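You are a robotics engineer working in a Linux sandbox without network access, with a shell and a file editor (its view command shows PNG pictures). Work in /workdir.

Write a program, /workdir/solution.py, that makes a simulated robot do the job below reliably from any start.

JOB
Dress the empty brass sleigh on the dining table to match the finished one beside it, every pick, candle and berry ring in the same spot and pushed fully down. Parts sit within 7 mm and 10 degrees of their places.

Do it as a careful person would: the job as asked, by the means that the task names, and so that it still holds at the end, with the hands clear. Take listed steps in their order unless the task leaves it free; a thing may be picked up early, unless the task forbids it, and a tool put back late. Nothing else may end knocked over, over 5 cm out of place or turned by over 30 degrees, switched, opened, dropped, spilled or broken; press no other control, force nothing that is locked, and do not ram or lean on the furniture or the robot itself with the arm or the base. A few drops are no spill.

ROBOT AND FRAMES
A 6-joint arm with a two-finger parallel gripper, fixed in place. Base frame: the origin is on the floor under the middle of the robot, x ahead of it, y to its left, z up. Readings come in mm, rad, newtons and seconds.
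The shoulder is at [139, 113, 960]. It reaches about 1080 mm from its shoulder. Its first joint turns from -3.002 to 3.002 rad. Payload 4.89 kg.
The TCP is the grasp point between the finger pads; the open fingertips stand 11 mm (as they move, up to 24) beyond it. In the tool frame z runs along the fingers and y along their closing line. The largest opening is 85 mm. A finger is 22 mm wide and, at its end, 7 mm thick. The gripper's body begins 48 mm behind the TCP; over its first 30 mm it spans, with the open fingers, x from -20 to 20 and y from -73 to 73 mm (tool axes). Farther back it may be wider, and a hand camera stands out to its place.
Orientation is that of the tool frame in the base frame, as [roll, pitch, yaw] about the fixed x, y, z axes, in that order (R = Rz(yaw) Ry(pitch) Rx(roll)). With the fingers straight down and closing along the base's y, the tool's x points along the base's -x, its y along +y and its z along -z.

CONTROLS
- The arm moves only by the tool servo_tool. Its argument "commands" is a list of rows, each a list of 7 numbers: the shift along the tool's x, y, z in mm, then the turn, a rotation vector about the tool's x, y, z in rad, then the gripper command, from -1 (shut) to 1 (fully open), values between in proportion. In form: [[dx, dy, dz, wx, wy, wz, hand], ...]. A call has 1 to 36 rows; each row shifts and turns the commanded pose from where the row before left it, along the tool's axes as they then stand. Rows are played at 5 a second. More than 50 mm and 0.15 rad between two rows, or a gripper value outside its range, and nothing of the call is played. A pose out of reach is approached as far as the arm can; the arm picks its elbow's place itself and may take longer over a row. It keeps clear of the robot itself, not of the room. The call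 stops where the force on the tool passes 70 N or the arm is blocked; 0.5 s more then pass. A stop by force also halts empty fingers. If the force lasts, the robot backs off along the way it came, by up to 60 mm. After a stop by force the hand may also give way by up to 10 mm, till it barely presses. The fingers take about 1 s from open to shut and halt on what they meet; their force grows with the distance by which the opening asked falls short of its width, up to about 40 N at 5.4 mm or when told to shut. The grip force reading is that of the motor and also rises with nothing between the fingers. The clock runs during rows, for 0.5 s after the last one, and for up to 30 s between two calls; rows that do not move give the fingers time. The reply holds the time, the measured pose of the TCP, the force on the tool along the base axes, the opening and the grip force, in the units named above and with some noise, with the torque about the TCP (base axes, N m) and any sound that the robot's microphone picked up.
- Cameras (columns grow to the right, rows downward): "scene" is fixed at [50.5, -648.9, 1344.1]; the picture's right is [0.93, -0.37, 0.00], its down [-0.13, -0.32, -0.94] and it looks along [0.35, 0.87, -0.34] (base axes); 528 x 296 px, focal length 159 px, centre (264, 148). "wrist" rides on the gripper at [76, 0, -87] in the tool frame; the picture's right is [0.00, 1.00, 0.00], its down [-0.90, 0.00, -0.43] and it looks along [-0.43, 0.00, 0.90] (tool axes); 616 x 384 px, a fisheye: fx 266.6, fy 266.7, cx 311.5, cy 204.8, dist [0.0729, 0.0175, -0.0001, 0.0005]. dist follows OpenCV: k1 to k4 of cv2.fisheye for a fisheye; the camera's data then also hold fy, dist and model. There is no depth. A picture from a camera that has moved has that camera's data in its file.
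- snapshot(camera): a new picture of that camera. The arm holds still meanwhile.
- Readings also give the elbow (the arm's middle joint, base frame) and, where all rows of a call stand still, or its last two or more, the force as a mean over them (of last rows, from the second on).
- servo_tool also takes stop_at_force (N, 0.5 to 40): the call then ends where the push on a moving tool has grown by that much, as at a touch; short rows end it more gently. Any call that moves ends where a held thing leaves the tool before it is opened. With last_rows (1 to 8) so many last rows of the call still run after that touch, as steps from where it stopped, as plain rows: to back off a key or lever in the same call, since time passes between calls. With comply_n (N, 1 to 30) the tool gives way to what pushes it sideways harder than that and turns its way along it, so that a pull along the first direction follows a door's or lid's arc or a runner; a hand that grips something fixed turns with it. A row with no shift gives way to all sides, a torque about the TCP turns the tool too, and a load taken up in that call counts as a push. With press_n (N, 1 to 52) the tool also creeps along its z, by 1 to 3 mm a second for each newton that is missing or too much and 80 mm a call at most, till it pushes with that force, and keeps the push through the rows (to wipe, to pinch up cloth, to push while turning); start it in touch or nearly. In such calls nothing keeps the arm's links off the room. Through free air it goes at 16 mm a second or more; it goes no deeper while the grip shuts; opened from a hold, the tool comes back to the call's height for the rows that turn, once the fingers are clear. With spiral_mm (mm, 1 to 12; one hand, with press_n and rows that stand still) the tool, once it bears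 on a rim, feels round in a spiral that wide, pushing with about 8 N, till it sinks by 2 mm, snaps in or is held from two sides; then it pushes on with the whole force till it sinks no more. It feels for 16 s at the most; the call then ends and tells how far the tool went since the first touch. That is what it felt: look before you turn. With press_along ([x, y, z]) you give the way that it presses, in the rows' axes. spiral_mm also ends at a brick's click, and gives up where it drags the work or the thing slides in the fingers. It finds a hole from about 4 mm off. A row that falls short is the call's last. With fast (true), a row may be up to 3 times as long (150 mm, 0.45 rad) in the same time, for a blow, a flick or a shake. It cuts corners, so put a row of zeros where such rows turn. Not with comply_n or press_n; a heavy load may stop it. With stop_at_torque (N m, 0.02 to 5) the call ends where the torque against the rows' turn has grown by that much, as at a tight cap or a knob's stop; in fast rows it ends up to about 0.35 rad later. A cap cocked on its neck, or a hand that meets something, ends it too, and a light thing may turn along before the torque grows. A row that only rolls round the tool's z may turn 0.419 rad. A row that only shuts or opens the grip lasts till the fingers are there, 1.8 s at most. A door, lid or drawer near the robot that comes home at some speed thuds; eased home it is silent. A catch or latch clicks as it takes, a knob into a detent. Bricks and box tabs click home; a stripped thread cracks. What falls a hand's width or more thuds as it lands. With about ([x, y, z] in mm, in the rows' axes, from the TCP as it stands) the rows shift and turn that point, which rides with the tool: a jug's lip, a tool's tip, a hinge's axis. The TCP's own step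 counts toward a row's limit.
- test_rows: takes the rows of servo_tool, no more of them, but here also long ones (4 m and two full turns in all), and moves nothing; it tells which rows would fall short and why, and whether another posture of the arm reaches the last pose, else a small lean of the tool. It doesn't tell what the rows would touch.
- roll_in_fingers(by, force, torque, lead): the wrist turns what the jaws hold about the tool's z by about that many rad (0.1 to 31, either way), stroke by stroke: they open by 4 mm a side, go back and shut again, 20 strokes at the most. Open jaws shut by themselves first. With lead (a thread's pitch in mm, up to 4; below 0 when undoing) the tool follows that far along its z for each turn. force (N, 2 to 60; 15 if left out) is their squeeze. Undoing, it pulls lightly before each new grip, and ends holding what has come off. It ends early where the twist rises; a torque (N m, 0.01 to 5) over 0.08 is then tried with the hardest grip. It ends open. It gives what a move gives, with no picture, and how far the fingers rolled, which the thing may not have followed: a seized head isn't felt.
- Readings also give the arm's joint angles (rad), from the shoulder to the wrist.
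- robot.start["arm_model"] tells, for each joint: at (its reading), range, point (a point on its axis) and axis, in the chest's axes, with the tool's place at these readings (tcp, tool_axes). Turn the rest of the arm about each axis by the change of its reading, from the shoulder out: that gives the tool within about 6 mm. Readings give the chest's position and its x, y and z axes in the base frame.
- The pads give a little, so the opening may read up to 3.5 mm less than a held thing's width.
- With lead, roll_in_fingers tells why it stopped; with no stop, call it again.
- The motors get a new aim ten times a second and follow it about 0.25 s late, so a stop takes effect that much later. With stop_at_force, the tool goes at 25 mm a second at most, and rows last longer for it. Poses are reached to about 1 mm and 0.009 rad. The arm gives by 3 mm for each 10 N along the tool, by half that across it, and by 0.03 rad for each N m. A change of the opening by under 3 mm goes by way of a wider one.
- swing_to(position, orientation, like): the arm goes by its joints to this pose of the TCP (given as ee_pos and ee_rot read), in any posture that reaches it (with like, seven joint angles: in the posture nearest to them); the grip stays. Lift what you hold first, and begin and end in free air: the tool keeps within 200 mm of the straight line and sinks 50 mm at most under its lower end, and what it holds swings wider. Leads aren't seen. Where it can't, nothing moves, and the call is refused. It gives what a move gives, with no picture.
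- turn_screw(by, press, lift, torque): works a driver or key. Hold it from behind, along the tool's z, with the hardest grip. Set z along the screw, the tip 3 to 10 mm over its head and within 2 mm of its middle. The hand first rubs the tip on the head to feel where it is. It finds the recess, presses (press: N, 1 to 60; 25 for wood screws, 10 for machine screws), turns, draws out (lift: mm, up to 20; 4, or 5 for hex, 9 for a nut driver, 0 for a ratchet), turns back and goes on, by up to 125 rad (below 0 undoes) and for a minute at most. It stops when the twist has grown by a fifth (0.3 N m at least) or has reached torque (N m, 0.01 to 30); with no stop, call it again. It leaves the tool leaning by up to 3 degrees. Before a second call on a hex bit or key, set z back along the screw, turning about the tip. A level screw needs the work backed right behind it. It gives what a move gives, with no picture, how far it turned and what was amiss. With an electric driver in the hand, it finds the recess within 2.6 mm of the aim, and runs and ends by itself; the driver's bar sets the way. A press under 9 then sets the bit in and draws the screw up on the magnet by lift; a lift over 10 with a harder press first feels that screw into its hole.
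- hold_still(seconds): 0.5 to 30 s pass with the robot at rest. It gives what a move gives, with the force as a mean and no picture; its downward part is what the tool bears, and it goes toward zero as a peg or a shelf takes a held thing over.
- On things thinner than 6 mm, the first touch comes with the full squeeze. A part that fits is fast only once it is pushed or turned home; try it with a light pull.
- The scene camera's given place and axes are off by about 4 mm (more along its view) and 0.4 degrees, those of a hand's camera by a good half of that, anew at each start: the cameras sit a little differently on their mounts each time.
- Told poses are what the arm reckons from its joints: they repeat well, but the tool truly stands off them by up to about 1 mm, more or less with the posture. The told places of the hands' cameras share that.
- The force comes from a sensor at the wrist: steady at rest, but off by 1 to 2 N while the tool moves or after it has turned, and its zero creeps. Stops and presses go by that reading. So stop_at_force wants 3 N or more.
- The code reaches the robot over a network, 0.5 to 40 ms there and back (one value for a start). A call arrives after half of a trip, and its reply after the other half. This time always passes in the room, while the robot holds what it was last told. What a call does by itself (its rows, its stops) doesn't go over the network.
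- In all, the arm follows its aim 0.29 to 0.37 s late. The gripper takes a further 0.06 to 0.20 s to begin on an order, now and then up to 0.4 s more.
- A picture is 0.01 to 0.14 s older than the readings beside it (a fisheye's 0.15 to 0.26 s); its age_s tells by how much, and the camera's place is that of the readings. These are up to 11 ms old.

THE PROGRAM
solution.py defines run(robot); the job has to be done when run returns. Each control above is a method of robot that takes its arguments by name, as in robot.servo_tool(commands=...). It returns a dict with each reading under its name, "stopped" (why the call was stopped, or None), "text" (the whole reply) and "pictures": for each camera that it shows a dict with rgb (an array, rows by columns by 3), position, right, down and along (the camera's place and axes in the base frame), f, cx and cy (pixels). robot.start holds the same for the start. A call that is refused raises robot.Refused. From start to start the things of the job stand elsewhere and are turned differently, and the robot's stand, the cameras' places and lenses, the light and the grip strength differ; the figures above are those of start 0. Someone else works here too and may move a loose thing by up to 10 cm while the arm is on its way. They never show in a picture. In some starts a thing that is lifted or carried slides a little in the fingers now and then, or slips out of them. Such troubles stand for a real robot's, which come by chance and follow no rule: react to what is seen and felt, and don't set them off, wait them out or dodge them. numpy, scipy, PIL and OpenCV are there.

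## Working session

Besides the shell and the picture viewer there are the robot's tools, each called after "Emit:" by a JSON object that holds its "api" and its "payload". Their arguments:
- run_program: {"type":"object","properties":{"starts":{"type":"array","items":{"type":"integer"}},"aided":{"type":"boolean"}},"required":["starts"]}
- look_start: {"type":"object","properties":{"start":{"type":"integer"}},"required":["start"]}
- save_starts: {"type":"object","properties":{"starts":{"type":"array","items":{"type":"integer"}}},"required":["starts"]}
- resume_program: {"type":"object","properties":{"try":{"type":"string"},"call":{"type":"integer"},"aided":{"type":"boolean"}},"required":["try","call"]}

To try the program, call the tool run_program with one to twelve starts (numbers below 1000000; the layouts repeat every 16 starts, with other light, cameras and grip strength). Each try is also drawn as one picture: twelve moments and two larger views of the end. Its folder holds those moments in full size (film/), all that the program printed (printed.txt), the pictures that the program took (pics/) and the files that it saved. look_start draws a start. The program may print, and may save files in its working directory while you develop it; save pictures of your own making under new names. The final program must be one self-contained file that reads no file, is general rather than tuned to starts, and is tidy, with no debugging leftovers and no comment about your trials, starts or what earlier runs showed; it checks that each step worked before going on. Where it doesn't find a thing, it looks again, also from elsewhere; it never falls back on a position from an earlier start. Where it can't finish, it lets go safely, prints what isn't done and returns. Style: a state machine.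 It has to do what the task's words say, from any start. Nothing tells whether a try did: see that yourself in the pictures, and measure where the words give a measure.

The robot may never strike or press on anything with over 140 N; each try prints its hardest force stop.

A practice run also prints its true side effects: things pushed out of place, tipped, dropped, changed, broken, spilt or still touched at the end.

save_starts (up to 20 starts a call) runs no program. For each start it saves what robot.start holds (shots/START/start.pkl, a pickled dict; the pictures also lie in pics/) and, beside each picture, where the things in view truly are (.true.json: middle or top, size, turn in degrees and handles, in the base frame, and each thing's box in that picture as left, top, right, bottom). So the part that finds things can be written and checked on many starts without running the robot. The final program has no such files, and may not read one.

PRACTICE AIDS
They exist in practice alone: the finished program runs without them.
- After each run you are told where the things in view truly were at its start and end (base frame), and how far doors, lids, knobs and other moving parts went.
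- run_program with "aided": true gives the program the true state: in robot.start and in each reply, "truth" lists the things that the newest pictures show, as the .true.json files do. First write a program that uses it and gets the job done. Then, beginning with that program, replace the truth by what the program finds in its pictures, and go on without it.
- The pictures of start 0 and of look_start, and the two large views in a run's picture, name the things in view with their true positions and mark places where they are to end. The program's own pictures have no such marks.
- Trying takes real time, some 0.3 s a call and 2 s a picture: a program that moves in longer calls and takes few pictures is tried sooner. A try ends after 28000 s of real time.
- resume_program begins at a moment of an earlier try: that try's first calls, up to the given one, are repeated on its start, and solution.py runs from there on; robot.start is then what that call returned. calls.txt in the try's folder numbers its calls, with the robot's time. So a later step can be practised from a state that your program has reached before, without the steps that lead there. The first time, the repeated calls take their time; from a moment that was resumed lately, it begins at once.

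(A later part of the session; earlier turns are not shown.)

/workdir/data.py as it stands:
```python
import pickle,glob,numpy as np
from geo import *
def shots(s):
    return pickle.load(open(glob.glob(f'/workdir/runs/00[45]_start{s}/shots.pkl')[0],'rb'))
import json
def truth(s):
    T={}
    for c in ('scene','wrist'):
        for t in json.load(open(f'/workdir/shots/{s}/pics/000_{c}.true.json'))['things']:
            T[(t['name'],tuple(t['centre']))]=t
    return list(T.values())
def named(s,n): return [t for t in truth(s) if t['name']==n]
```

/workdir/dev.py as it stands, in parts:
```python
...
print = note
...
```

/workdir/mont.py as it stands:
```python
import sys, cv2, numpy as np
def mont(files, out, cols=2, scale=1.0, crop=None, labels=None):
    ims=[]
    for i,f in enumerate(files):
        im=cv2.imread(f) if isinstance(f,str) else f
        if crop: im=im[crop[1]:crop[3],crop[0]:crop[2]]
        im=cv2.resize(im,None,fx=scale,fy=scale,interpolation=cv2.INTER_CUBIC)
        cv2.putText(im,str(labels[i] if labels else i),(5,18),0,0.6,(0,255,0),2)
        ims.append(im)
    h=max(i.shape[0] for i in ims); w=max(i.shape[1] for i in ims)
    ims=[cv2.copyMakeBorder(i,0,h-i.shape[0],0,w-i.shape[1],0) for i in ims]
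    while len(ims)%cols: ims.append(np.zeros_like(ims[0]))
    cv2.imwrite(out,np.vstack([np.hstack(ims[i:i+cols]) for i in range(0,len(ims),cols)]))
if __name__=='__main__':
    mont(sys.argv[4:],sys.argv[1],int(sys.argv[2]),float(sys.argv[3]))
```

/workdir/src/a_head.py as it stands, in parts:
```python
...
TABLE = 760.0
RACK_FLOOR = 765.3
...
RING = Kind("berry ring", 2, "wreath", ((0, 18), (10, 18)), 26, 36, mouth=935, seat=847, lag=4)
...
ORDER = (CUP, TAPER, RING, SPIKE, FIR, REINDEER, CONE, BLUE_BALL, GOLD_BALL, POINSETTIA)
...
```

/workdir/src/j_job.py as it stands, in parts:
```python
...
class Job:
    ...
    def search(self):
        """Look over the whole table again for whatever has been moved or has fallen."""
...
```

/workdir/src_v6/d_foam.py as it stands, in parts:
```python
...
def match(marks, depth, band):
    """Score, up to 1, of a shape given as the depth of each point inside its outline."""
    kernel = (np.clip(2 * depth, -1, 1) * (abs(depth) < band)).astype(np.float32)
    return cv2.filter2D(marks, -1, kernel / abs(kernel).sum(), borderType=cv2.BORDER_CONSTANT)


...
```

Emit:
{"api": "run_program", "payload": {"starts": [15,25,116,117,118,119,120,121]}}

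```text
start 15: the program ran to its end; ended at 673 s after 446 calls; force stops 0; side effects: none; picture: runs/026_start15/film.png
truly, at the start (base frame, mm): brass sleigh middle [830.0, -253.0, 822.0], turned -88.0 degrees; poinsettia pick middle [707.0, 94.0, 797.0], turned -89.0 degrees; poinsettia pick middle [708.0, 14.0, 797.0], turned -89.0 degrees; berry spike middle [782.0, 129.0, 835.0], turned -89.0 degrees; berry spike middle [783.0, -21.0, 835.0], turned -89.0 degrees; snowy fir pick middle [857.0, 130.0, 842.0], turned -89.0 degrees; short taper middle [782.0, 55.0, 819.0], turned -89.0 degrees; short taper middle [857.0, 56.0, 819.0], turned -89.0 degrees; snowy fir pick middle [859.0, -20.0, 842.0], turned -89.0 degrees; candle cup middle [641.0, 6.0, 790.0], turned -90.0 degrees; candle cup middle [641.0, -61.0, 790.0], turned -90.0 degrees; cone pick middle [641.0, -128.0, 804.0], turned -90.0 degrees; ball pick middle [641.0, -195.0, 800.0], turned -90.0 degrees; ball pick middle [642.0, -262.0, 800.0], turned -90.0 degrees; reindeer pick middle [642.0, -331.0, 813.0], turned -90.0 degrees; berry ring middle [674.0, -475.0, 765.0], turned -78.0 degrees
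truly, at the end (base frame, mm): brass sleigh middle [830.0, -253.0, 822.0], turned -88.0 degrees; poinsettia pick middle [798.0, -131.0, 830.0], turned -88.0 degrees; poinsettia pick middle [802.0, -275.0, 830.0], turned -88.0 degrees; berry spike middle [859.0, -226.0, 868.0], turned -127.0 degrees; berry spike middle [859.0, -274.0, 868.0], turned -113.0 degrees; snowy fir pick middle [855.0, -131.0, 875.0], turned -67.0 degrees; short taper middle [859.0, -321.0, 881.0], turned -109.0 degrees; short taper middle [855.0, -177.0, 881.0], turned -99.0 degrees; snowy fir pick middle [861.0, -369.0, 874.0], turned -179.0 degrees; candle cup middle [855.0, -177.0, 822.0], turned -113.0 degrees; candle cup middle [859.0, -321.0, 822.0], turned -138.0 degrees; cone pick middle [801.0, -227.0, 836.0], turned -97.0 degrees; ball pick middle [799.0, -179.0, 832.0], turned -40.0 degrees; ball pick middle [804.0, -323.0, 832.0], turned -152.0 degrees; reindeer pick middle [805.0, -371.0, 845.0], turned -89.0 degrees; berry ring middle [854.0, -176.0, 852.0], turned -34.0 degrees
done [] sear misses 1 t 673.4

start 25: the program ran to its end; ended at 970 s after 631 calls; force stops 0; side effects: none; picture: runs/026_start25/film.png
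truly, at the start (base frame, mm): brass sleigh middle [799.0, -346.0, 822.0], turned -86.0 degrees; poinsettia pick middle [653.0, 75.0, 797.0], turned -85.0 degrees; poinsettia pick middle [660.0, -5.0, 797.0], turned -85.0 degrees; berry spike middle [726.0, 115.0, 835.0], turned -85.0 degrees; berry spike middle [739.0, -33.0, 835.0], turned -85.0 degrees; snowy fir pick middle [801.0, 122.0, 842.0], turned -85.0 degrees; short taper middle [732.0, 42.0, 819.0], turned -85.0 degrees; short taper middle [806.0, 48.0, 819.0], turned -85.0 degrees; snowy fir pick middle [814.0, -27.0, 842.0], turned -85.0 degrees; candle cup middle [662.0, -109.0, 790.0], turned -87.0 degrees; candle cup middle [666.0, -176.0, 790.0], turned -87.0 degrees; cone pick middle [669.0, -242.0, 804.0], turned -87.0 degrees; ball pick middle [672.0, -309.0, 800.0], turned -87.0 degrees; ball pick middle [676.0, -376.0, 800.0], turned -87.0 degrees; reindeer pick middle [679.0, -445.0, 813.0], turned -87.0 degrees; berry ring middle [682.0, -577.0, 765.0], turned -83.0 degrees
truly, at the end (base frame, mm): brass sleigh middle [799.0, -346.0, 822.0], turned -86.0 degrees; poinsettia pick middle [762.0, -226.0, 830.0], turned -87.0 degrees; poinsettia pick middle [773.0, -369.0, 830.0], turned -87.0 degrees; berry spike middle [825.0, -319.0, 868.0], turned -135.0 degrees; berry spike middle [830.0, -366.0, 868.0], turned -110.0 degrees; snowy fir pick middle [819.0, -223.0, 875.0], turned -71.0 degrees; short taper middle [832.0, -414.0, 881.0], turned -109.0 degrees; short taper middle [821.0, -270.0, 881.0], turned -95.0 degrees; snowy fir pick middle [836.0, -463.0, 875.0], turned -158.0 degrees; candle cup middle [821.0, -270.0, 822.0], turned -107.0 degrees; candle cup middle [832.0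, -413.0, 822.0], turned -132.0 degrees; cone pick middle [769.0, -322.0, 836.0], turned -92.0 degrees; ball pick middle [765.0, -274.0, 832.0], turned -31.0 degrees; ball pick middle [777.0, -417.0, 832.0], turned -132.0 degrees; reindeer pick middle [780.0, -466.0, 845.0], turned -86.0 degrees; berry ring middle [820.0, -270.0, 852.0], turned -156.0 degrees
done [] drop: ring sear sear sear sear sear prob prob prob stra misses 4 t 970.0

start 116: the program ran to its end; ended at 645 s after 419 calls; force stops 0; side effects: none; picture: runs/026_start116/film.png
truly, at the start (base frame, mm): brass sleigh middle [756.0, -258.0, 822.0], turned -91.0 degrees; poinsettia pick middle [650.0, 117.0, 797.0], turned -98.0 degrees; poinsettia pick middle [639.0, 38.0, 797.0], turned -98.0 degrees; berry spike middle [729.0, 141.0, 835.0], turned -98.0 degrees; berry spike middle [709.0, -7.0, 835.0], turned -98.0 degrees; snowy fir pick middle [804.0, 131.0, 842.0], turned -98.0 degrees; short taper middle [719.0, 68.0, 819.0], turned -98.0 degrees; short taper middle [793.0, 58.0, 819.0], turned -98.0 degrees; snowy fir pick middle [784.0, -18.0, 842.0], turned -98.0 degrees; candle cup middle [652.0, -99.0, 790.0], turned -90.0 degrees; candle cup middle [652.0, -166.0, 790.0], turned -90.0 degrees; cone pick middle [652.0, -233.0, 804.0], turned -90.0 degrees; ball pick middle [652.0, -300.0, 800.0], turned -90.0 degrees; ball pick middle [653.0, -367.0, 800.0], turned -90.0 degrees; reindeer pick middle [653.0, -435.0, 813.0], turned -90.0 degrees; berry ring middle [671.0, -511.0, 765.0], turned -59.0 degrees
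truly, at the end (base frame, mm): brass sleigh middle [756.0, -258.0, 822.0], turned -91.0 degrees; poinsettia pick middle [731.0, -135.0, 830.0], turned -91.0 degrees; poinsettia pick middle [728.0, -279.0, 830.0], turned -91.0 degrees; berry spike middle [785.0, -232.0, 868.0], turned -138.0 degrees; berry spike middle [786.0, -279.0, 868.0], turned -126.0 degrees; snowy fir pick middle [789.0, -137.0, 875.0], turned -82.0 degrees; short taper middle [782.0, -328.0, 881.0], turned -150.0 degrees; short taper middle [786.0, -184.0, 881.0], turned -155.0 degrees; snowy fir pick middle [780.0, -377.0, 875.0], turned 176.0 degrees; candle cup middle [786.0, -184.0, 822.0], turned -113.0 degrees; candle cup middle [783.0, -328.0, 822.0], turned -90.0 degrees; cone pick middle [729.0, -230.0, 836.0], turned -90.0 degrees; ball pick middle [730.0, -182.0, 832.0], turned -29.0 degrees; ball pick middle [727.0, -327.0, 832.0], turned -141.0 degrees; reindeer pick middle [725.0, -376.0, 845.0], turned -92.0 degrees; berry ring middle [785.0, -184.0, 852.0], turned -81.0 degrees
done [] prob misses 1 t 644.9

start 117: the program ran to its end; ended at 695 s after 455 calls; force stops 0; side effects: none; picture: runs/026_start117/film.png
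truly, at the start (base frame, mm): brass sleigh middle [855.0, -216.0, 822.0], turned -102.0 degrees; poinsettia pick middle [735.0, 191.0, 797.0], turned -95.0 degrees; poinsettia pick middle [729.0, 111.0, 797.0], turned -95.0 degrees; berry spike middle [814.0, 219.0, 835.0], turned -95.0 degrees; berry spike middle [801.0, 70.0, 835.0], turned -95.0 degrees; snowy fir pick middle [889.0, 213.0, 842.0], turned -95.0 degrees; short taper middle [807.0, 145.0, 819.0], turned -95.0 degrees; snowy fir pick middle [877.0, 63.0, 842.0], turned -95.0 degrees; candle cup middle [712.0, -78.0, 790.0], turned -89.0 degrees; candle cup middle [714.0, -145.0, 790.0], turned -89.0 degrees; cone pick middle [715.0, -212.0, 804.0], turned -89.0 degrees; ball pick middle [717.0, -279.0, 800.0], turned -89.0 degrees; ball pick middle [718.0, -346.0, 800.0], turned -89.0 degrees; reindeer pick middle [720.0, -415.0, 813.0], turned -89.0 degrees; berry ring middle [737.0, -492.0, 765.0], turned 57.0 degrees; berry ring middle [731.0, -568.0, 765.0], turned 140.0 degrees
truly, at the end (base frame, mm): brass sleigh middle [855.0, -216.0, 822.0], turned -102.0 degrees; poinsettia pick middle [853.0, -90.0, 830.0], turned -107.0 degrees; poinsettia pick middle [824.0, -230.0, 830.0], turned -101.0 degrees; berry spike middle [890.0, -197.0, 868.0], turned -150.0 degrees; berry spike middle [878.0, -242.0, 868.0], turned -137.0 degrees; snowy fir pick middle [909.0, -103.0, 875.0], turned -103.0 degrees; short taper middle [869.0, -289.0, 881.0], turned -149.0 degrees; short taper middle [899.0, -149.0, 881.0], turned -127.0 degrees; snowy fir pick middle [858.0, -338.0, 874.0], turned -179.0 degrees; candle cup middle [898.0, -148.0, 822.0], turned -116.0 degrees; candle cup middle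 [869.0, -289.0, 822.0], turned -98.0 degrees; cone pick middle [833.0, -184.0, 836.0], turned -96.0 degrees; ball pick middle [844.0, -136.0, 832.0], turned -34.0 degrees; ball pick middle [814.0, -278.0, 832.0], turned -148.0 degrees; reindeer pick middle [804.0, -325.0, 845.0], turned -103.0 degrees; berry ring middle [897.0, -149.0, 852.0], turned 12.0 degrees
done [] drop: ring sear misses 0 t 695.2

start 118: the program ran to its end; ended at 650 s after 404 calls; force stops 0; side effects: none; picture: runs/026_start118/film.png
truly, at the start (base frame, mm): brass sleigh middle [810.0, -288.0, 822.0], turned -86.0 degrees; poinsettia pick middle [675.0, 61.0, 797.0], turned -79.0 degrees; poinsettia pick middle [690.0, -18.0, 797.0], turned -79.0 degrees; berry spike middle [744.0, 108.0, 835.0], turned -79.0 degrees; berry spike middle [771.0, -39.0, 835.0], turned -79.0 degrees; snowy fir pick middle [818.0, 122.0, 842.0], turned -79.0 degrees; short taper middle [756.0, 35.0, 819.0], turned -79.0 degrees; snowy fir pick middle [845.0, -25.0, 842.0], turned -79.0 degrees; candle cup middle [652.0, -126.0, 790.0], turned -85.0 degrees; candle cup middle [658.0, -193.0, 790.0], turned -85.0 degrees; cone pick middle [665.0, -260.0, 804.0], turned -85.0 degrees; ball pick middle [671.0, -326.0, 800.0], turned -85.0 degrees; ball pick middle [677.0, -393.0, 800.0], turned -85.0 degrees; reindeer pick middle [684.0, -462.0, 813.0], turned -85.0 degrees; berry ring middle [708.0, -537.0, 765.0], turned -88.0 degrees
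truly, at the end (base frame, mm): brass sleigh middle [810.0, -288.0, 822.0], turned -86.0 degrees; poinsettia pick middle [773.0, -168.0, 830.0], turned -86.0 degrees; poinsettia pick middle [784.0, -311.0, 830.0], turned -87.0 degrees; berry spike middle [838.0, -260.0, 868.0], turned -115.0 degrees; berry spike middle [840.0, -307.0, 868.0], turned -101.0 degrees; snowy fir pick middle [829.0, -163.0, 874.0], turned -61.0 degrees; short taper middle [843.0, -355.0, 881.0], turned -108.0 degrees; short taper middle [833.0, -211.0, 881.0], turned -95.0 degrees; snowy fir pick middle [846.0, -405.0, 875.0], turned -148.0 degrees; candle cup middle [832.0, -212.0, 822.0], turned -92.0 degrees; candle cup middle [843.0, -355.0, 822.0], turned -86.0 degrees; cone pick middle [780.0, -264.0, 836.0], turned -80.0 degrees; ball pick middle [777.0, -216.0, 832.0], turned -20.0 degrees; ball pick middle [788.0, -359.0, 832.0], turned -132.0 degrees; reindeer pick middle [791.0, -408.0, 845.0], turned -86.0 degrees; berry ring middle [832.0, -211.0, 852.0], turned -106.0 degrees
done []  misses 0 t 649.7

start 119: the program ran to its end; ended at 696 s after 471 calls; force stops 0; side effects: none; picture: runs/026_start119/film.png
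truly, at the start (base frame, mm): brass sleigh middle [857.0, -232.0, 822.0], turned -86.0 degrees; poinsettia pick middle [752.0, 144.0, 797.0], turned -99.0 degrees; poinsettia pick middle [739.0, 65.0, 797.0], turned -99.0 degrees; berry spike middle [832.0, 165.0, 835.0], turned -99.0 degrees; berry spike middle [808.0, 18.0, 835.0], turned -99.0 degrees; snowy fir pick middle [906.0, 153.0, 842.0], turned -99.0 degrees; short taper middle [819.0, 92.0, 819.0], turned -99.0 degrees; short taper middle [893.0, 80.0, 819.0], turned -99.0 degrees; snowy fir pick middle [882.0, 5.0, 842.0], turned -99.0 degrees; candle cup middle [696.0, -109.0, 790.0], turned -88.0 degrees; candle cup middle [699.0, -176.0, 790.0], turned -88.0 degrees; cone pick middle [701.0, -243.0, 804.0], turned -88.0 degrees; ball pick middle [703.0, -310.0, 800.0], turned -88.0 degrees; ball pick middle [706.0, -377.0, 800.0], turned -88.0 degrees; reindeer pick middle [708.0, -445.0, 813.0], turned -88.0 degrees; berry ring middle [706.0, -507.0, 765.0], turned 167.0 degrees
truly, at the end (base frame, mm): brass sleigh middle [857.0, -232.0, 822.0], turned -86.0 degrees; poinsettia pick middle [820.0, -112.0, 830.0], turned -87.0 degrees; poinsettia pick middle [831.0, -255.0, 830.0], turned -86.0 degrees; berry spike middle [884.0, -205.0, 868.0], turned -133.0 degrees; berry spike middle [888.0, -251.0, 868.0], turned -122.0 degrees; snowy fir pick middle [877.0, -108.0, 875.0], turned -77.0 degrees; short taper middle [890.0, -298.0, 881.0], turned -141.0 degrees; short taper middle [879.0, -155.0, 881.0], turned -106.0 degrees; snowy fir pick middle [893.0, -348.0, 875.0], turned 180.0 degrees; candle cup middle [879.0, -155.0, 822.0], turned -90.0 degrees; candle cup middle [890.0,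 -299.0, 822.0], turned -85.0 degrees; cone pick middle [827.0, -207.0, 836.0], turned -79.0 degrees; ball pick middle [823.0, -159.0, 832.0], turned -16.0 degrees; ball pick middle [834.0, -302.0, 832.0], turned -130.0 degrees; reindeer pick middle [838.0, -352.0, 845.0], turned -86.0 degrees; berry ring middle [877.0, -155.0, 852.0], turned 141.0 degrees
done [] prob prob sear misses 3 t 695.9

start 120: the program ran to its end; ended at 653 s after 408 calls; force stops 0; side effects: none; picture: runs/026_start120/film.png
truly, at the start (base frame, mm): brass sleigh middle [904.0, -220.0, 822.0], turned -93.0 degrees; poinsettia pick middle [809.0, 151.0, 797.0], turned -90.0 degrees; poinsettia pick middle [809.0, 71.0, 797.0], turned -90.0 degrees; berry spike middle [885.0, 185.0, 835.0], turned -90.0 degrees; berry spike middle [885.0, 35.0, 835.0], turned -90.0 degrees; snowy fir pick middle [960.0, 185.0, 842.0], turned -90.0 degrees; short taper middle [884.0, 111.0, 819.0], turned -90.0 degrees; short taper middle [959.0, 111.0, 819.0], turned -90.0 degrees; snowy fir pick middle [960.0, 35.0, 842.0], turned -90.0 degrees; candle cup middle [764.0, -33.0, 790.0], turned -91.0 degrees; candle cup middle [763.0, -100.0, 790.0], turned -91.0 degrees; cone pick middle [762.0, -167.0, 804.0], turned -91.0 degrees; ball pick middle [761.0, -234.0, 800.0], turned -91.0 degrees; ball pick middle [761.0, -301.0, 800.0], turned -91.0 degrees; reindeer pick middle [760.0, -369.0, 813.0], turned -91.0 degrees; berry ring middle [748.0, -489.0, 765.0], turned -24.0 degrees
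truly, at the end (base frame, mm): brass sleigh middle [904.0, -220.0, 822.0], turned -93.0 degrees; poinsettia pick middle [882.0, -96.0, 830.0], turned -93.0 degrees; poinsettia pick middle [874.0, -240.0, 830.0], turned -93.0 degrees; berry spike middle [935.0, -196.0, 868.0], turned -133.0 degrees; berry spike middle [932.0, -244.0, 868.0], turned -120.0 degrees; snowy fir pick middle [941.0, -100.0, 874.0], turned -77.0 degrees; short taper middle [928.0, -291.0, 881.0], turned -116.0 degrees; short taper middle [935.0, -147.0, 881.0], turned -106.0 degrees; snowy fir pick middle [923.0, -341.0, 874.0], turned -166.0 degrees; candle cup middle [936.0, -147.0, 822.0], turned -114.0 degrees; candle cup middle [928.0, -291.0, 822.0], turned -93.0 degrees; cone pick middle [877.0, -192.0, 836.0], turned -97.0 degrees; ball pick middle [880.0, -144.0, 832.0], turned -36.0 degrees; ball pick middle [872.0, -287.0, 832.0], turned -147.0 degrees; reindeer pick middle [869.0, -336.0, 845.0], turned -94.0 degrees; berry ring middle [934.0, -147.0, 852.0], turned 13.0 degrees
done []  misses 0 t 652.7

start 121: the program ran to its end; ended at 646 s after 402 calls; force stops 0; side effects: none; picture: runs/026_start121/film.png
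truly, at the start (base frame, mm): brass sleigh middle [799.0, -346.0, 822.0], turned -86.0 degrees; poinsettia pick middle [653.0, 75.0, 797.0], turned -85.0 degrees; poinsettia pick middle [660.0, -5.0, 797.0], turned -85.0 degrees; berry spike middle [726.0, 115.0, 835.0], turned -85.0 degrees; berry spike middle [739.0, -33.0, 835.0], turned -85.0 degrees; snowy fir pick middle [801.0, 122.0, 842.0], turned -85.0 degrees; short taper middle [732.0, 42.0, 819.0], turned -85.0 degrees; short taper middle [806.0, 48.0, 819.0], turned -85.0 degrees; snowy fir pick middle [814.0, -27.0, 842.0], turned -85.0 degrees; candle cup middle [662.0, -109.0, 790.0], turned -87.0 degrees; candle cup middle [666.0, -176.0, 790.0], turned -87.0 degrees; cone pick middle [669.0, -242.0, 804.0], turned -87.0 degrees; ball pick middle [672.0, -309.0, 800.0], turned -87.0 degrees; ball pick middle [676.0, -376.0, 800.0], turned -87.0 degrees; reindeer pick middle [679.0, -445.0, 813.0], turned -87.0 degrees; berry ring middle [682.0, -577.0, 765.0], turned -83.0 degrees
truly, at the end (base frame, mm): brass sleigh middle [799.0, -346.0, 822.0], turned -86.0 degrees; poinsettia pick middle [762.0, -226.0, 830.0], turned -86.0 degrees; poinsettia pick middle [772.0, -369.0, 830.0], turned -86.0 degrees; berry spike middle [827.0, -318.0, 868.0], turned -127.0 degrees; berry spike middle [828.0, -364.0, 868.0], turned -114.0 degrees; snowy fir pick middle [819.0, -220.0, 875.0], turned -71.0 degrees; short taper middle [829.0, -413.0, 881.0], turned -109.0 degrees; short taper middle [820.0, -270.0, 881.0], turned -100.0 degrees; snowy fir pick middle [837.0, -462.0, 874.0], turned -158.0 degrees; candle cup middle [821.0, -270.0, 822.0], turned -101.0 degrees; candle cup middle [831.0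, -413.0, 823.0], turned -131.0 degrees; cone pick middle [769.0, -322.0, 836.0], turned -94.0 degrees; ball pick middle [765.0, -274.0, 832.0], turned -30.0 degrees; ball pick middle [775.0, -417.0, 832.0], turned -143.0 degrees; reindeer pick middle [779.0, -466.0, 845.0], turned -86.0 degrees; berry ring middle [819.0, -269.0, 852.0], turned -45.0 degrees
done []  misses 0 t 646.5
```

```bash
cd /workdir; ls runs | tail -8; for r in 026_start15 026_start25 026_start117 026_start119; do echo "== $r"; grep -n "STATE search\|slipped\|Trouble\|fit_fallen\|find_rings\|STATE retrieve\|STATE lay_down\|dressed\|Not done" runs/$r/log.txt | cut -c1-170; done
```

```text
026_start116
026_start117
026_start118
026_start119
026_start120
026_start121
026_start15
026_start25
== 026_start15
39:find_rings add_rings [[675.31, -473.81, 760.0], [692.31, -559.81, 760.0]]
215:STATE search berry ring 10 tries 0
250:find_rings add_rings [[653.62, -561.84, 760.0]]
653:The sleigh is dressed.
== 026_start25
39:find_rings add_rings [[683.46, -580.78, 760.0], [687.96, -673.28, 760.0]]
223:The berry ring has slipped out.
226:STATE search berry ring 10 tries 0
260:find_rings add_rings [[719.26, -558.01, 760.0]]
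265:STATE search berry ring 10 tries 0
300:find_rings add_rings [[717.76, -558.01, 760.0]]
305:STATE search berry ring 10 tries 0
340:find_rings add_rings [[719.26, -558.01, 760.0]]
345:STATE search berry ring 10 tries 0
380:find_rings add_rings [[719.26, -558.01, 760.0]]
385:STATE search berry ring 10 tries 0
420:find_rings add_rings []
421:fit_fallen find_fallen berry ring 1.53 head [716.62, -558.6, 765.0] axis [0.0, 0.0, 1.0]
422:fit_fallen find_fallen berry ring 0.8 head [715.83, -556.82, 765.0] axis [0.0, 0.0, 1.0]
870:The sleigh is dressed.
== 026_start117
39:find_rings add_rings [[738.61, -492.48, 760.0], [732.61, -568.48, 760.0]]
190:The berry ring has slipped out.
193:STATE search berry ring 7 tries 0
227:find_rings add_rings [[738.89, -492.07, 760.0], [767.89, -618.57, 760.0]]
667:The sleigh is dressed.
== 026_start119
39:find_rings add_rings [[708.29, -507.1, 760.0], [683.29, -629.1, 760.0]]
212:STATE search berry ring 7 tries 0
247:find_rings add_rings [[708.57, -507.53, 760.0], [712.57, -695.53, 760.0]]
689:The sleigh is dressed.
```

View /workdir/runs/026_start25/film.png

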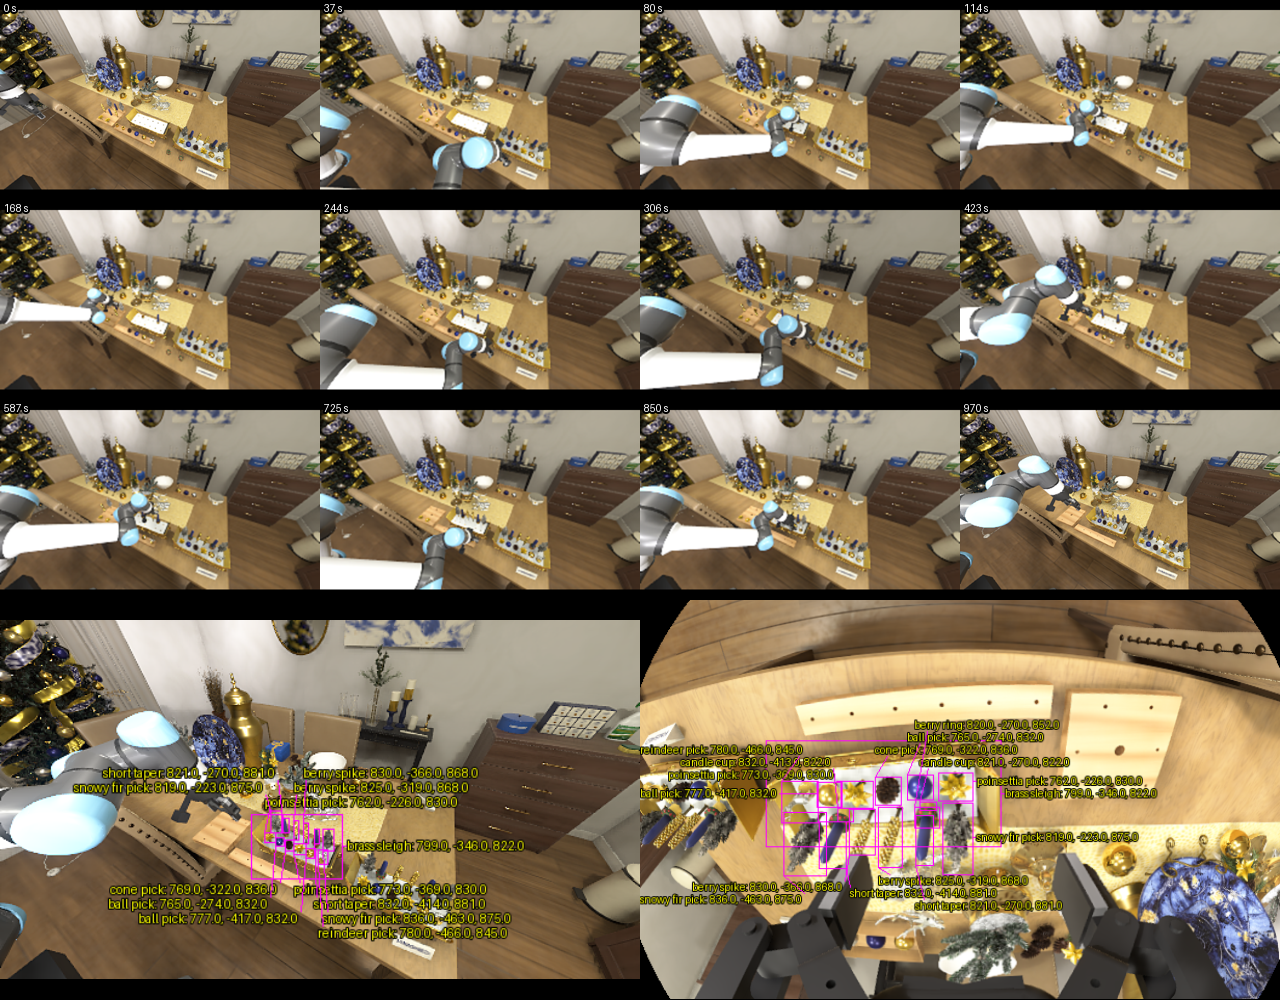

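```bash
cd /workdir && sed -n '256,266p;298,306p;418,450p' runs/026_start25/log.txt | sed -e 's/ T \[[^]]*\]//' -e "s/\['mean force.*\]'\]//" | cut -c1-200; echo; sed -n '205,216p' runs/026_start15/log.txt | sed -e 's/ T \[[^]]*\]//' -e "s/\['mean force.*\]'\]//" | cut -c1-200; sed -n '180,192p' runs/026_start117/log.txt | sed -e 's/ T \[[^]]*\]//' -e "s/\['mean force.*\]'\]//" | cut -c1-200
```

```text
  # 187 look_from<search t 297.2 [587.7, -743.7, 940.1] [-3.14, 0.532, 3.14] F [1.2, -1.3, 1.2] w 85.3 0.0  
  pic 55 look_from<search
  # 189 look_from<search t 298.9 [630.2, -753.0, 975.7] [-3.138, 0.37, 3.14] F [1.2, -1.0, 1.4] w 85.3 0.1  
  pic 56 look_from<search
find_rings add_rings [[719.26, -558.01, 760.0]]
STATE locate berry ring 10 tries 0
  # 191 travel<locate t 303.7 [630.4, -753.7, 910.7] [-3.14, 0.372, 3.14] F [1.5, -1.0, 0.9] w 85.3 0.0  
  # 192 travel<locate t 305.8 [719.5, -557.8, 908.3] [-3.136, 0.524, 2.62] F [-0.1, -0.5, 0.7] w 85.3 0.1  
  # 193 travel<locate t 308.8 [719.4, -558.2, 861.7] [-3.141, 0.525, 2.62] F [0.7, 0.1, -0.5] w 85.3 0.1 stopped in row 12: the force on the tool changed by as much as was asked; the commanded pose no
STATE search berry ring 10 tries 0
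  # 194 travel<rise t 310.4 [719.5, -558.0, 999.2] [3.138, 0.522, 2.618] F [-0.5, 0.2, -0.5] w 85.3 0.1  
  # 226 look_from<search t 349.3 [629.7, -753.6, 976.4] [-3.14, 0.372, 3.136] F [1.3, -0.3, 0.3] w 85.3 0.1  
  pic 71 look_from<search
find_rings add_rings [[717.76, -558.01, 760.0]]
STATE locate berry ring 10 tries 0
  # 228 travel<locate t 354.4 [630.2, -754.2, 904.4] [-3.141, 0.374, 3.136] F [1.9, -0.4, 1.6] w 85.3 0.1  
  # 229 travel<locate t 356.4 [717.4, -557.8, 904.6] [-3.136, 0.523, 2.625] F [0.0, 0.5, -0.9] w 85.3 0.0  
  # 230 travel<locate t 359.6 [717.2, -558.0, 852.5] [-3.138, 0.522, 2.618] F [-0.2, -0.1, -0.1] w 85.3 0.2 stopped in row 13: the force on the tool changed by as much as was asked; the commanded pose
STATE search berry ring 10 tries 0
  # 231 travel<rise t 361.3 [717.5, -558.3, 1000.8] [-3.138, 0.522, 2.616] F [-0.4, -0.1, 0.4] w 85.3 0.1  
  # 337 look_from<search t 503.5 [629.9, -753.6, 976.2] [-3.138, 0.372, 3.14] F [1.0, -0.7, 1.5] w 85.3 0.1  
  pic 116 look_from<search
find_rings add_rings []
fit_fallen find_fallen berry ring 1.53 head [716.62, -558.6, 765.0] axis [0.0, 0.0, 1.0]
fit_fallen find_fallen berry ring 0.8 head [715.83, -556.82, 765.0] axis [0.0, 0.0, 1.0]
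STATE locate berry ring 10 tries 0
  # 339 travel<locate t 518.6 [630.4, -754.6, 904.8] [-3.14, 0.372, 3.14] F [0.9, -1.3, 1.4] w 85.3 0.1  
  # 340 travel<locate t 520.7 [716.4, -558.8, 904.8] [-3.14, 0.524, 2.616] F [0.1, 0.0, 0.0] w 85.3 0.1  
  # 341 travel<locate t 524.8 [716.4, -559.2, 830.3] [-3.141, 0.524, 2.618] F [-0.4, 0.2, 0.3] w 85.3 0.1  
  # 342 grip<locate t 527.6 [715.9, -558.3, 829.4] [-3.141, 0.524, 2.618] F [0.0, 0.0, 0.1] w 52.1 0.2  
  pic 117 locate<g
sight_part locate berry ring 0.7 [717.62, -558.1, 760.0] off 1.12
STATE grasp berry ring 10 tries 0
  # 344 take<grasp t 528.6 [716.3, -556.8, 829.4] [-3.141, 0.524, 2.618] F [0.1, -0.4, 0.4] w 52.1 0.1  
  # 345 take<grasp t 531.3 [716.4, -556.6, 786.2] [-3.141, 0.524, 2.618] F [0.0, 0.5, 0.2] w 52.1 0.0  
  pic 118 take<grasp
sight_part take berry ring 0.76 [719.12, -559.6, 760.0] off 2.12
  # 347 grip<close t 533.2 [716.4, -556.5, 786.5] [-3.141, 0.524, 2.618] F [0.2, 0.6, 1.3] w 34.0 30.5  
  # 348 grasp<g t 534.9 [716.2, -556.5, 818.2] [-3.141, 0.524, 2.618] F [-0.2, 0.1, 0.2] w 34.0 30.6  
STATE carry berry ring 10 tries 0 tilt 30 lean [-0.5, 0.0, 0.0] held [11.53, 0.01, 23.95]
  # 349 travel<carry t 536.9 [716.4, -556.9, 993.1] [-3.141, 0.524, 2.618] F [-0.1, 0.1, 0.1] w 34.0 30.9  
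  # 350 travel<carry t 539.4 [820.4, -271.9, 994.0] [3.14, 0.522, 3.035] F [0.7, -0.7, 0.8] w 34.0 30.7  
  # 351 travel<carry t 540.9 [820.2, -272.2, 984.8] [3.138, 0.522, 3.034] F [0.1, 0.1, 0.1] w 34.0 30.5  
  pic 119 carry<g
STATE align berry ring 10 tries 0
  # 353 align<g t 543.0 [821.0, -272.5, 970.5] [3.138, 0.522, 3.034] F [0.3, 0.1, -0.2] w 34.0 30.4  
  pic 120 align<g
sight_part see_foot berry ring 0.74 [821.32, -274.16, 944.63] off 2.24
STATE insert berry ring 10 tries 0 tilt 30 lean [-0.5, 0.0, 0.0] held [13.16, -1.19, 23.0]
  # 355 set_down<insert t 544.5 [821.4, -271.6, 963.1] [3.138, 0.524, 3.033] F [-0.8, -0.3, -0.2] w 34.0 30.7  
  # 356 set_down<insert t 550.1 [821.5, -270.9, 873.5] [3.138, 0.524, 3.033] F [0.6, -0.3, 1.5] w 34.0 30.8 stopped in row 26: the force on the tool changed by as much as was asked; the commanded pose
STATE release berry ring 10 tries 0 tilt 30 lean [-0.5, 0.0, 0.0] held [13.16, -1.19, 23.0]
  # 357 release<g t 551.6 [821.5, -270.9, 873.5] [3.138, 0.525, 3.033] F [0.0, 0.4, 5.8] w 34.0 30.6  

STATE verify berry ring 7 tries 0
  pic 40 verify<g
sight_part verify berry ring 0.52 [858.49, -321.59, 847.0] off 1.12
STATE locate berry ring 10 tries 0
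  # 146 travel<locate t 226.1 [857.3, -320.5, 969.4] [-3.136, 0.518, -3.114] F [-0.1, -1.0, -0.4] w 42.2 0.1  
  # 147 travel<locate t 228.1 [675.0, -474.4, 969.4] [3.131, 0.527, 2.522] F [2.4, 1.7, -1.9] w 42.2 0.0  
  # 148 travel<locate t 234.7 [675.2, -474.1, 830.4] [-3.135, 0.524, 2.531] F [0.1, -1.2, -0.3] w 42.2 0.1  
  # 149 grip<locate t 236.3 [675.2, -474.1, 830.5] [-3.135, 0.524, 2.531] F [0.0, -1.1, -0.2] w 52.5 0.1  
  pic 41 locate<g
sight_part locate berry ring 0.0 [663.31, -485.81, 760.0] off 16.97
STATE search berry ring 10 tries 0
  # 151 travel<rise t 238.1 [675.4, -474.0, 999.3] [-3.135, 0.522, 2.531] F [0.6, -0.3, 0.0] w 52.5 0.2  
  # 127 take<grasp t 194.5 [730.6, -568.2, 831.1] [-3.14, 0.531, 2.597] F [-0.4, -0.6, -0.3] w 52.4 0.0  
  # 128 take<grasp t 197.3 [731.6, -568.2, 786.4] [-3.14, 0.531, 2.597] F [0.3, 0.3, 0.5] w 52.4 0.1  
  pic 36 take<grasp
sight_part take berry ring 0.73 [733.11, -568.98, 760.0] off 0.0
  # 130 grip<close t 199.2 [731.6, -568.1, 786.6] [-3.14, 0.531, 2.597] F [0.3, 0.3, 1.1] w 33.7 22.6  
  # 131 grasp<g t 200.9 [731.4, -568.1, 817.9] [-3.14, 0.529, 2.597] F [0.3, 0.4, -0.2] w 33.7 22.9  
STATE carry berry ring 7 tries 0 tilt 30 lean [-0.5, 0.0, 0.0] held [11.73, 0.03, 23.96]
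  # 132 travel<carry t 202.8 [731.4, -567.6, 994.4] [-3.14, 0.529, 2.597] F [0.1, -0.1, 0.1] w 0.0 13.9  ['heard: thud']
  # 133 travel<carry t 203.5 [732.1, -566.4, 993.8] [-3.142, 0.529, 2.599] F [0.6, 0.7, 0.4] w 0.0 16.8 stopped in row 1: the held thing left the tool; the commanded pose is now the measured one ['sto
STATE dropped berry ring 7 tries 0
The berry ring has slipped out.
  # 134 grip<let_go t 205.4 [731.6, -567.5, 994.7] [-3.14, 0.531, 2.599] F [0.2, 0.0, 0.4] w 42.3 0.1  
  # 135 let_go<dropped t 207.0 [731.7, -567.3, 1024.5] [-3.14, 0.531, 2.599] F [0.2, 0.2, 0.0] w 42.3 0.1  
```

```bash
cd /workdir && cat > t66.py <<'E'
# per carry: the opening after closing, and along the carry; shift of the seen foot
import re,glob,sys,numpy as np
for f in sorted(glob.glob('runs/*/log.txt')):
    if not re.search(sys.argv[1],f): continue
    out=[]; W=[]; name=None
    for l in open(f):
        m=re.match(r'STATE grasp (.*?) (\d+) tries',l)
        if m: name=m[1]; W=[]
        m=re.search(r'# \d+ (grasp<g|travel<carry|align<g) .* w (\S+) (\S+)',l)
        if m and name: W.append(float(m[2]))
        if re.match(r'STATE (insert|dropped)',l) and name:
            if W and np.ptp(W)>0.25: out.append(f'{name}:{W[0]}>{W[-1]}')
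            name=None
    print(f.split('/')[1],*out)
E
python3 t66.py '/02[3-6]_' | cut -c1-220; python3 t65.py '/026_' | cut -c1-260
```

```text
023_start100
023_start101 berry spike:17.9>17.6
023_start102 candle cup:26.7>26.4
023_start103
023_start104
023_start105
023_start106 taper:17.5>17.2
023_start107
024_start108
024_start109
024_start110 taper:17.2>17.6
024_start111 taper:17.1>17.5 berry spike:17.8>17.5 gold ball:35.7>35.3
024_start112
024_start113 taper:17.7>17.2 berry spike:18.0>17.7 reindeer:34.9>34.3
024_start114
024_start115 taper:17.2>17.6 berry spike:17.6>17.2
025_start109
025_start110
025_start111 berry spike:17.8>17.5 poinsettia:44.8>44.4
025_start15 berry ring:35.2>0.0 berry spike:17.9>17.6 fir:39.7>38.7
025_start25 candle cup:26.9>26.5 berry ring:34.9>34.4 berry ring:34.9>0.0 reindeer:34.9>34.4 cone:34.4>33.6
026_start116
026_start117 taper:17.7>17.2 berry ring:33.7>0.0 fir:40.0>39.3
026_start118
026_start119 taper:17.2>17.5
026_start120
026_start121
026_start15 fir:39.7>39.0 fir:39.7>38.7
026_start25 berry ring:35.3>0.0 berry spike:18.1>17.6
026_start116 candle cup[2.9, -0.1, -1.7]t0 berry spike[-3.1, 2.3, 1.8]t0 blue ball[2.8, 0.6, -1.6]t0
026_start117 DROP berry ring berry spike[-2.9, 1.6, 1.7]t0 fir[0.4, 3.4, -0.2]t0 fir[-0.6, 3.9, 0.4]t0 blue ball[3.0, 0.9, -1.7]t0
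026_start118 blue ball[2.8, 1.5, -1.6]t0
026_start119 berry spike[-2.8, 0.6, 1.6]t0 fir[1.4, 3.2, -0.8]t0 fir[2.0, 2.3, -1.1]t0 blue ball[3.7, 0.7, -2.7]t1
026_start120 taper[3.9, -0.2, -2.2]t0 berry spike[-3.0, 1.5, 1.8]t0 blue ball[2.8, 1.7, -1.6]t0
026_start121
026_start15 taper[5.2, 0.2, -3.0]t0
026_start25 DROP berry ring berry spike[-3.8, 1.6, 2.2]t0
```

```bash
cd /workdir && cat > t67.py <<'E'
# height of the TCP when a part is home, less the height at which it was taken, less what that should be
import re,glob,sys,numpy as np
from lib import ORDER,RING,RACK_FLOOR,TABLE
K={k.name:k for k in ORDER}
for f in sorted(glob.glob('runs/*/log.txt')):
    if not re.search(sys.argv[1],f): continue
    out=[]; name=None
    for l in open(f):
        m=re.match(r'STATE grasp (.*?) (\d+) tries',l)
        if m: name=m[1]; z0=None
        m=re.search(r'# \d+ (\S+) t \S+ (\[.*?\])',l)
        if m and name:
            if m[1]=='grip<close': z0=eval(m[2])[2]
            if m[1]=='grip<let_go' and z0:
                k=K[name]; d=eval(m[2])[2]-z0-(k.seat-(TABLE if k is RING else RACK_FLOOR)); out.append(f'{name.split()[-1][:4]}{d:+.1f}' if abs(d)<40 else name.split()[-1][:4]+'XX'); name=None
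    print(f.split('/')[1][2:].replace('_start',' ').ljust(6),*out)
E
python3 t67.py '/02[3-6]_' | cut -c1-220
```

```text
3 100  cup-0.5 cup-0.4 tape+0.7 tape+0.5 ring+0.2 ring+0.2 spik+0.4 spik+0.6 fir+0.6 fir+0.3 rein-0.6 cone-0.7 ball-0.6 ball-0.7 poin+0.5 poin+0.5
3 101  cup-0.8 cup-0.8 tape+0.4 tape+0.2 ring+0.3 ring-0.1 spik+0.7 spik+0.2 fir+0.8 fir+0.7 rein-0.7 cone-0.7 ball-0.7 ballXX poin+0.3 poin+0.3
3 102  cup-1.2 cup-1.0 tape-0.1 tape-0.1 ring+0.2 ring+0.1 spik+0.4 spik+0.1 fir+0.5 fir+0.5 rein-0.6 cone-0.7 ball-0.7 ball-0.5 poin-0.2 poin+0.2
3 103  cup-0.9 cup-0.8 tape+0.3 tape+0.2 ring-0.1 ring-0.2 spik+0.5 spik+0.3 fir+0.4 fir+0.2 rein-0.7 cone-0.8 ball-0.4 ball-0.3 poin+0.4 poin+0.3
3 104  cup-0.6 cup-0.3 tape+0.3 tape+0.3 ring+0.0 ring+0.0 spik+0.2 spik+0.5 fir+0.3 fir+0.2 rein-0.4 cone-0.8 ball-0.5 ball-0.7 poin+0.3 poin+0.7
3 105  cup-1.1 cup-0.7 tape+0.1 tape+0.2 ring-0.4 ring-0.1 spik+0.2 spik+0.1 fir+0.1 fir+0.5 rein-0.7 cone-1.1 ball-0.6 ball-0.9 poin-0.1 poin+0.3
3 106  cup-0.8 cup-0.5 tape+0.3 tape+0.1 ring-0.2 ring-0.2 spik+0.4 spik-0.0 fir+0.4 fir+0.2 rein-0.7 cone-0.6 ball-0.8 ball-0.7 poin+0.3 poin+0.3
3 107  cup-0.3 cup-0.6 tape+0.5 tape+0.4 ring+0.2 ring-0.1 spik+0.2 spik+0.3 fir+0.5 fir+0.3 rein-0.8 cone-0.7 ball-0.2 ball-0.6 poin+0.3 poin+0.4
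4 108  cup-0.6 cup-0.6 tape+0.5 tape+0.2 ring+9.5 ring-0.2 spik+0.3 spik+0.7 fir+0.4 fir+0.2 rein-0.5 cone-0.6 ball-0.6 ball-0.6 poin+0.3 poin+0.5
4 109  rein-0.5 cone-0.7 ball-0.4 ball-0.8 poin+0.4 poin+3.9 cup-0.7 cup-0.7 tape+0.4 tape+0.3 ring-0.2 ring-0.3 spik+0.4 spik+0.5 fir+0.2 fir+0.5
4 110  cup-0.4 cup-0.5 tape+0.3 tape+0.6 spik+0.2 spik+0.3 fir+0.5 fir+0.2 rein-0.8 cone-0.7 ball-0.6 ball-0.4 poin+0.5 poin+0.3
4 111  cup-0.8 cup-0.6 tape+0.6 tape+0.6 ring+0.1 ring+0.1 spik+0.2 spik+0.3 fir+0.7 fir+0.2 rein-0.5 cone-0.9 ball-0.8 ballXX poin-0.0 poin+0.3
4 112  cup-0.7 cup-0.8 tape+0.2 tape-0.2 ring-0.3 ring+0.0 spik+0.4 spik+0.1 fir+0.3 fir+0.4 rein-1.0 cone-1.0 ball-0.7 ball-0.8 poin+0.0 poin+0.4
4 113  cup+4.7 cup-0.7 tape+0.4 tape+0.3 ring-0.3 ring+0.0 spik+0.4 spik+0.3 fir+0.5 fir+0.4 rein+1.0 cone-0.9 ball-0.6 ball-0.3 poin+0.5 poin+0.5
4 114  cup-1.0 cup-0.6 tape+0.5 tape+0.3 ring+0.3 ring-0.1 spik+0.5 spik+0.4 fir+0.1 fir+0.5 rein-1.4 cone-0.9 ball-0.3 ball-0.7 poin+0.4 poin+0.3
4 115  cup-0.7 cup-0.5 tape+0.2 tape+0.0 ring-0.1 ring-0.1 spik+0.4 spik+2.2 fir+0.4 fir+0.5 rein-0.6 cone-0.6 ball-0.6 ball-0.8 poin+0.4 poin+0.4
5 109  rein-0.7 cone-0.2 ball-0.4 ball-0.7 poin-0.4 poin+4.1 cup-0.6 cup-0.6 tape+0.4 tape+0.2 ring+0.0 ring+0.1 spik+0.5 spik+0.4 fir+0.2 fir+0.3
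5 110  cup-0.4 cup-0.2 tape+0.2 tape+0.5 ring-0.1 ring+0.1 spik+0.4 spik+0.5 fir+0.3 fir+0.4 rein-0.7 cone-0.8 ball-0.7 ball-0.7 poin+0.4 poin+0.4
5 111  cup-0.6 cup-0.7 tape+0.4 tape-0.0 ring+0.0 ring+0.0 spik+0.3 spik+0.3 fir+0.2 fir+0.0 rein-0.7 cone-0.7 ball-0.9 ball-0.6 poin+0.4 poin-1.5
5 15   cup-0.8 cup-0.5 tape+0.4 tape+0.3 ring-0.2 ringXX ringXX ringXX ringXX ringXX ringXX ringXX spik+0.3 spik+0.5 fir+0.3 fir+0.4 rein-1.1 cone-0.6 ball-3.9 ball-0.7 poin+0.0 poin+0.1 ringXX ringXX
5 25   cup-0.8 cup-0.6 tape+0.4 tape+0.3 ring+0.0 ringXX spik+0.2 spik+0.3 fir+0.0 fir+0.5 rein-0.2 cone-0.7 ball-0.9 ball-0.7 poin+0.3 poin+0.5
6 116  cup-0.8 cup-0.6 tape+0.2 tape+0.3 ring-0.2 ring-0.2 spik+0.2 spik+0.4 fir+0.2 fir+0.2 rein-1.0 cone-1.2 ball-0.5 ball-1.0 poin+0.3 poin+0.4
6 117  cup-0.8 cup-0.5 tape+0.7 tape-0.1 ringXX ring+0.2 ring-3.1 spik+0.2 spik+0.1 fir+0.5 fir+0.6 rein-0.4 cone-1.0 ball-0.5 ball-0.6 poin+0.1 poin-0.9
6 118  cup-0.4 cup-1.1 tape-0.1 tape+0.1 ring+0.1 ring-0.1 spik+1.8 spik-0.1 fir+0.4 fir+0.2 rein-0.8 cone-1.0 ball-0.6 ball-0.8 poin+0.1 poin-0.1
6 119  cup-0.8 cup-0.6 tape+0.1 tape+0.3 ring-0.2 ring+0.0 spik+0.1 spik+0.4 fir+0.2 fir-0.0 rein-0.8 cone-0.4 ball-0.8 ball-0.7 poin+0.4 poin+0.2
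6 120  cup-0.8 cup-0.7 tape+0.4 tape+0.3 ring-0.2 ring+0.0 spik+0.2 spik+0.5 fir-0.5 fir+0.4 rein-0.6 cone-0.8 ball-0.7 ball-0.8 poin+0.8 poin+0.3
6 121  cup-0.4 cup-0.6 tape+0.3 tape+0.2 ring-0.2 ring+0.3 spik+0.5 spik+0.2 fir+0.6 fir+0.5 rein-0.5 cone-3.1 ball-0.6 ball-0.7 poin+0.3 poin+0.2
6 15   cup-0.7 cup-0.3 tape+0.2 tape+0.2 ring+0.0 ring+0.1 spik+0.3 spik+0.2 fir+0.6 fir+0.1 rein-0.8 cone-0.6 ball-0.6 ball-1.0 poin-0.0 poin+0.1
6 25   cup-0.5 cup-0.6 tape+0.6 tape+0.2 ring+0.0 ringXX ring+0.1 spik+0.8 spik+0.2 fir+0.4 fir+0.3 rein-0.7 cone-0.5 ball-0.8 ball-2.4 poin+0.7 poin+0.4
```

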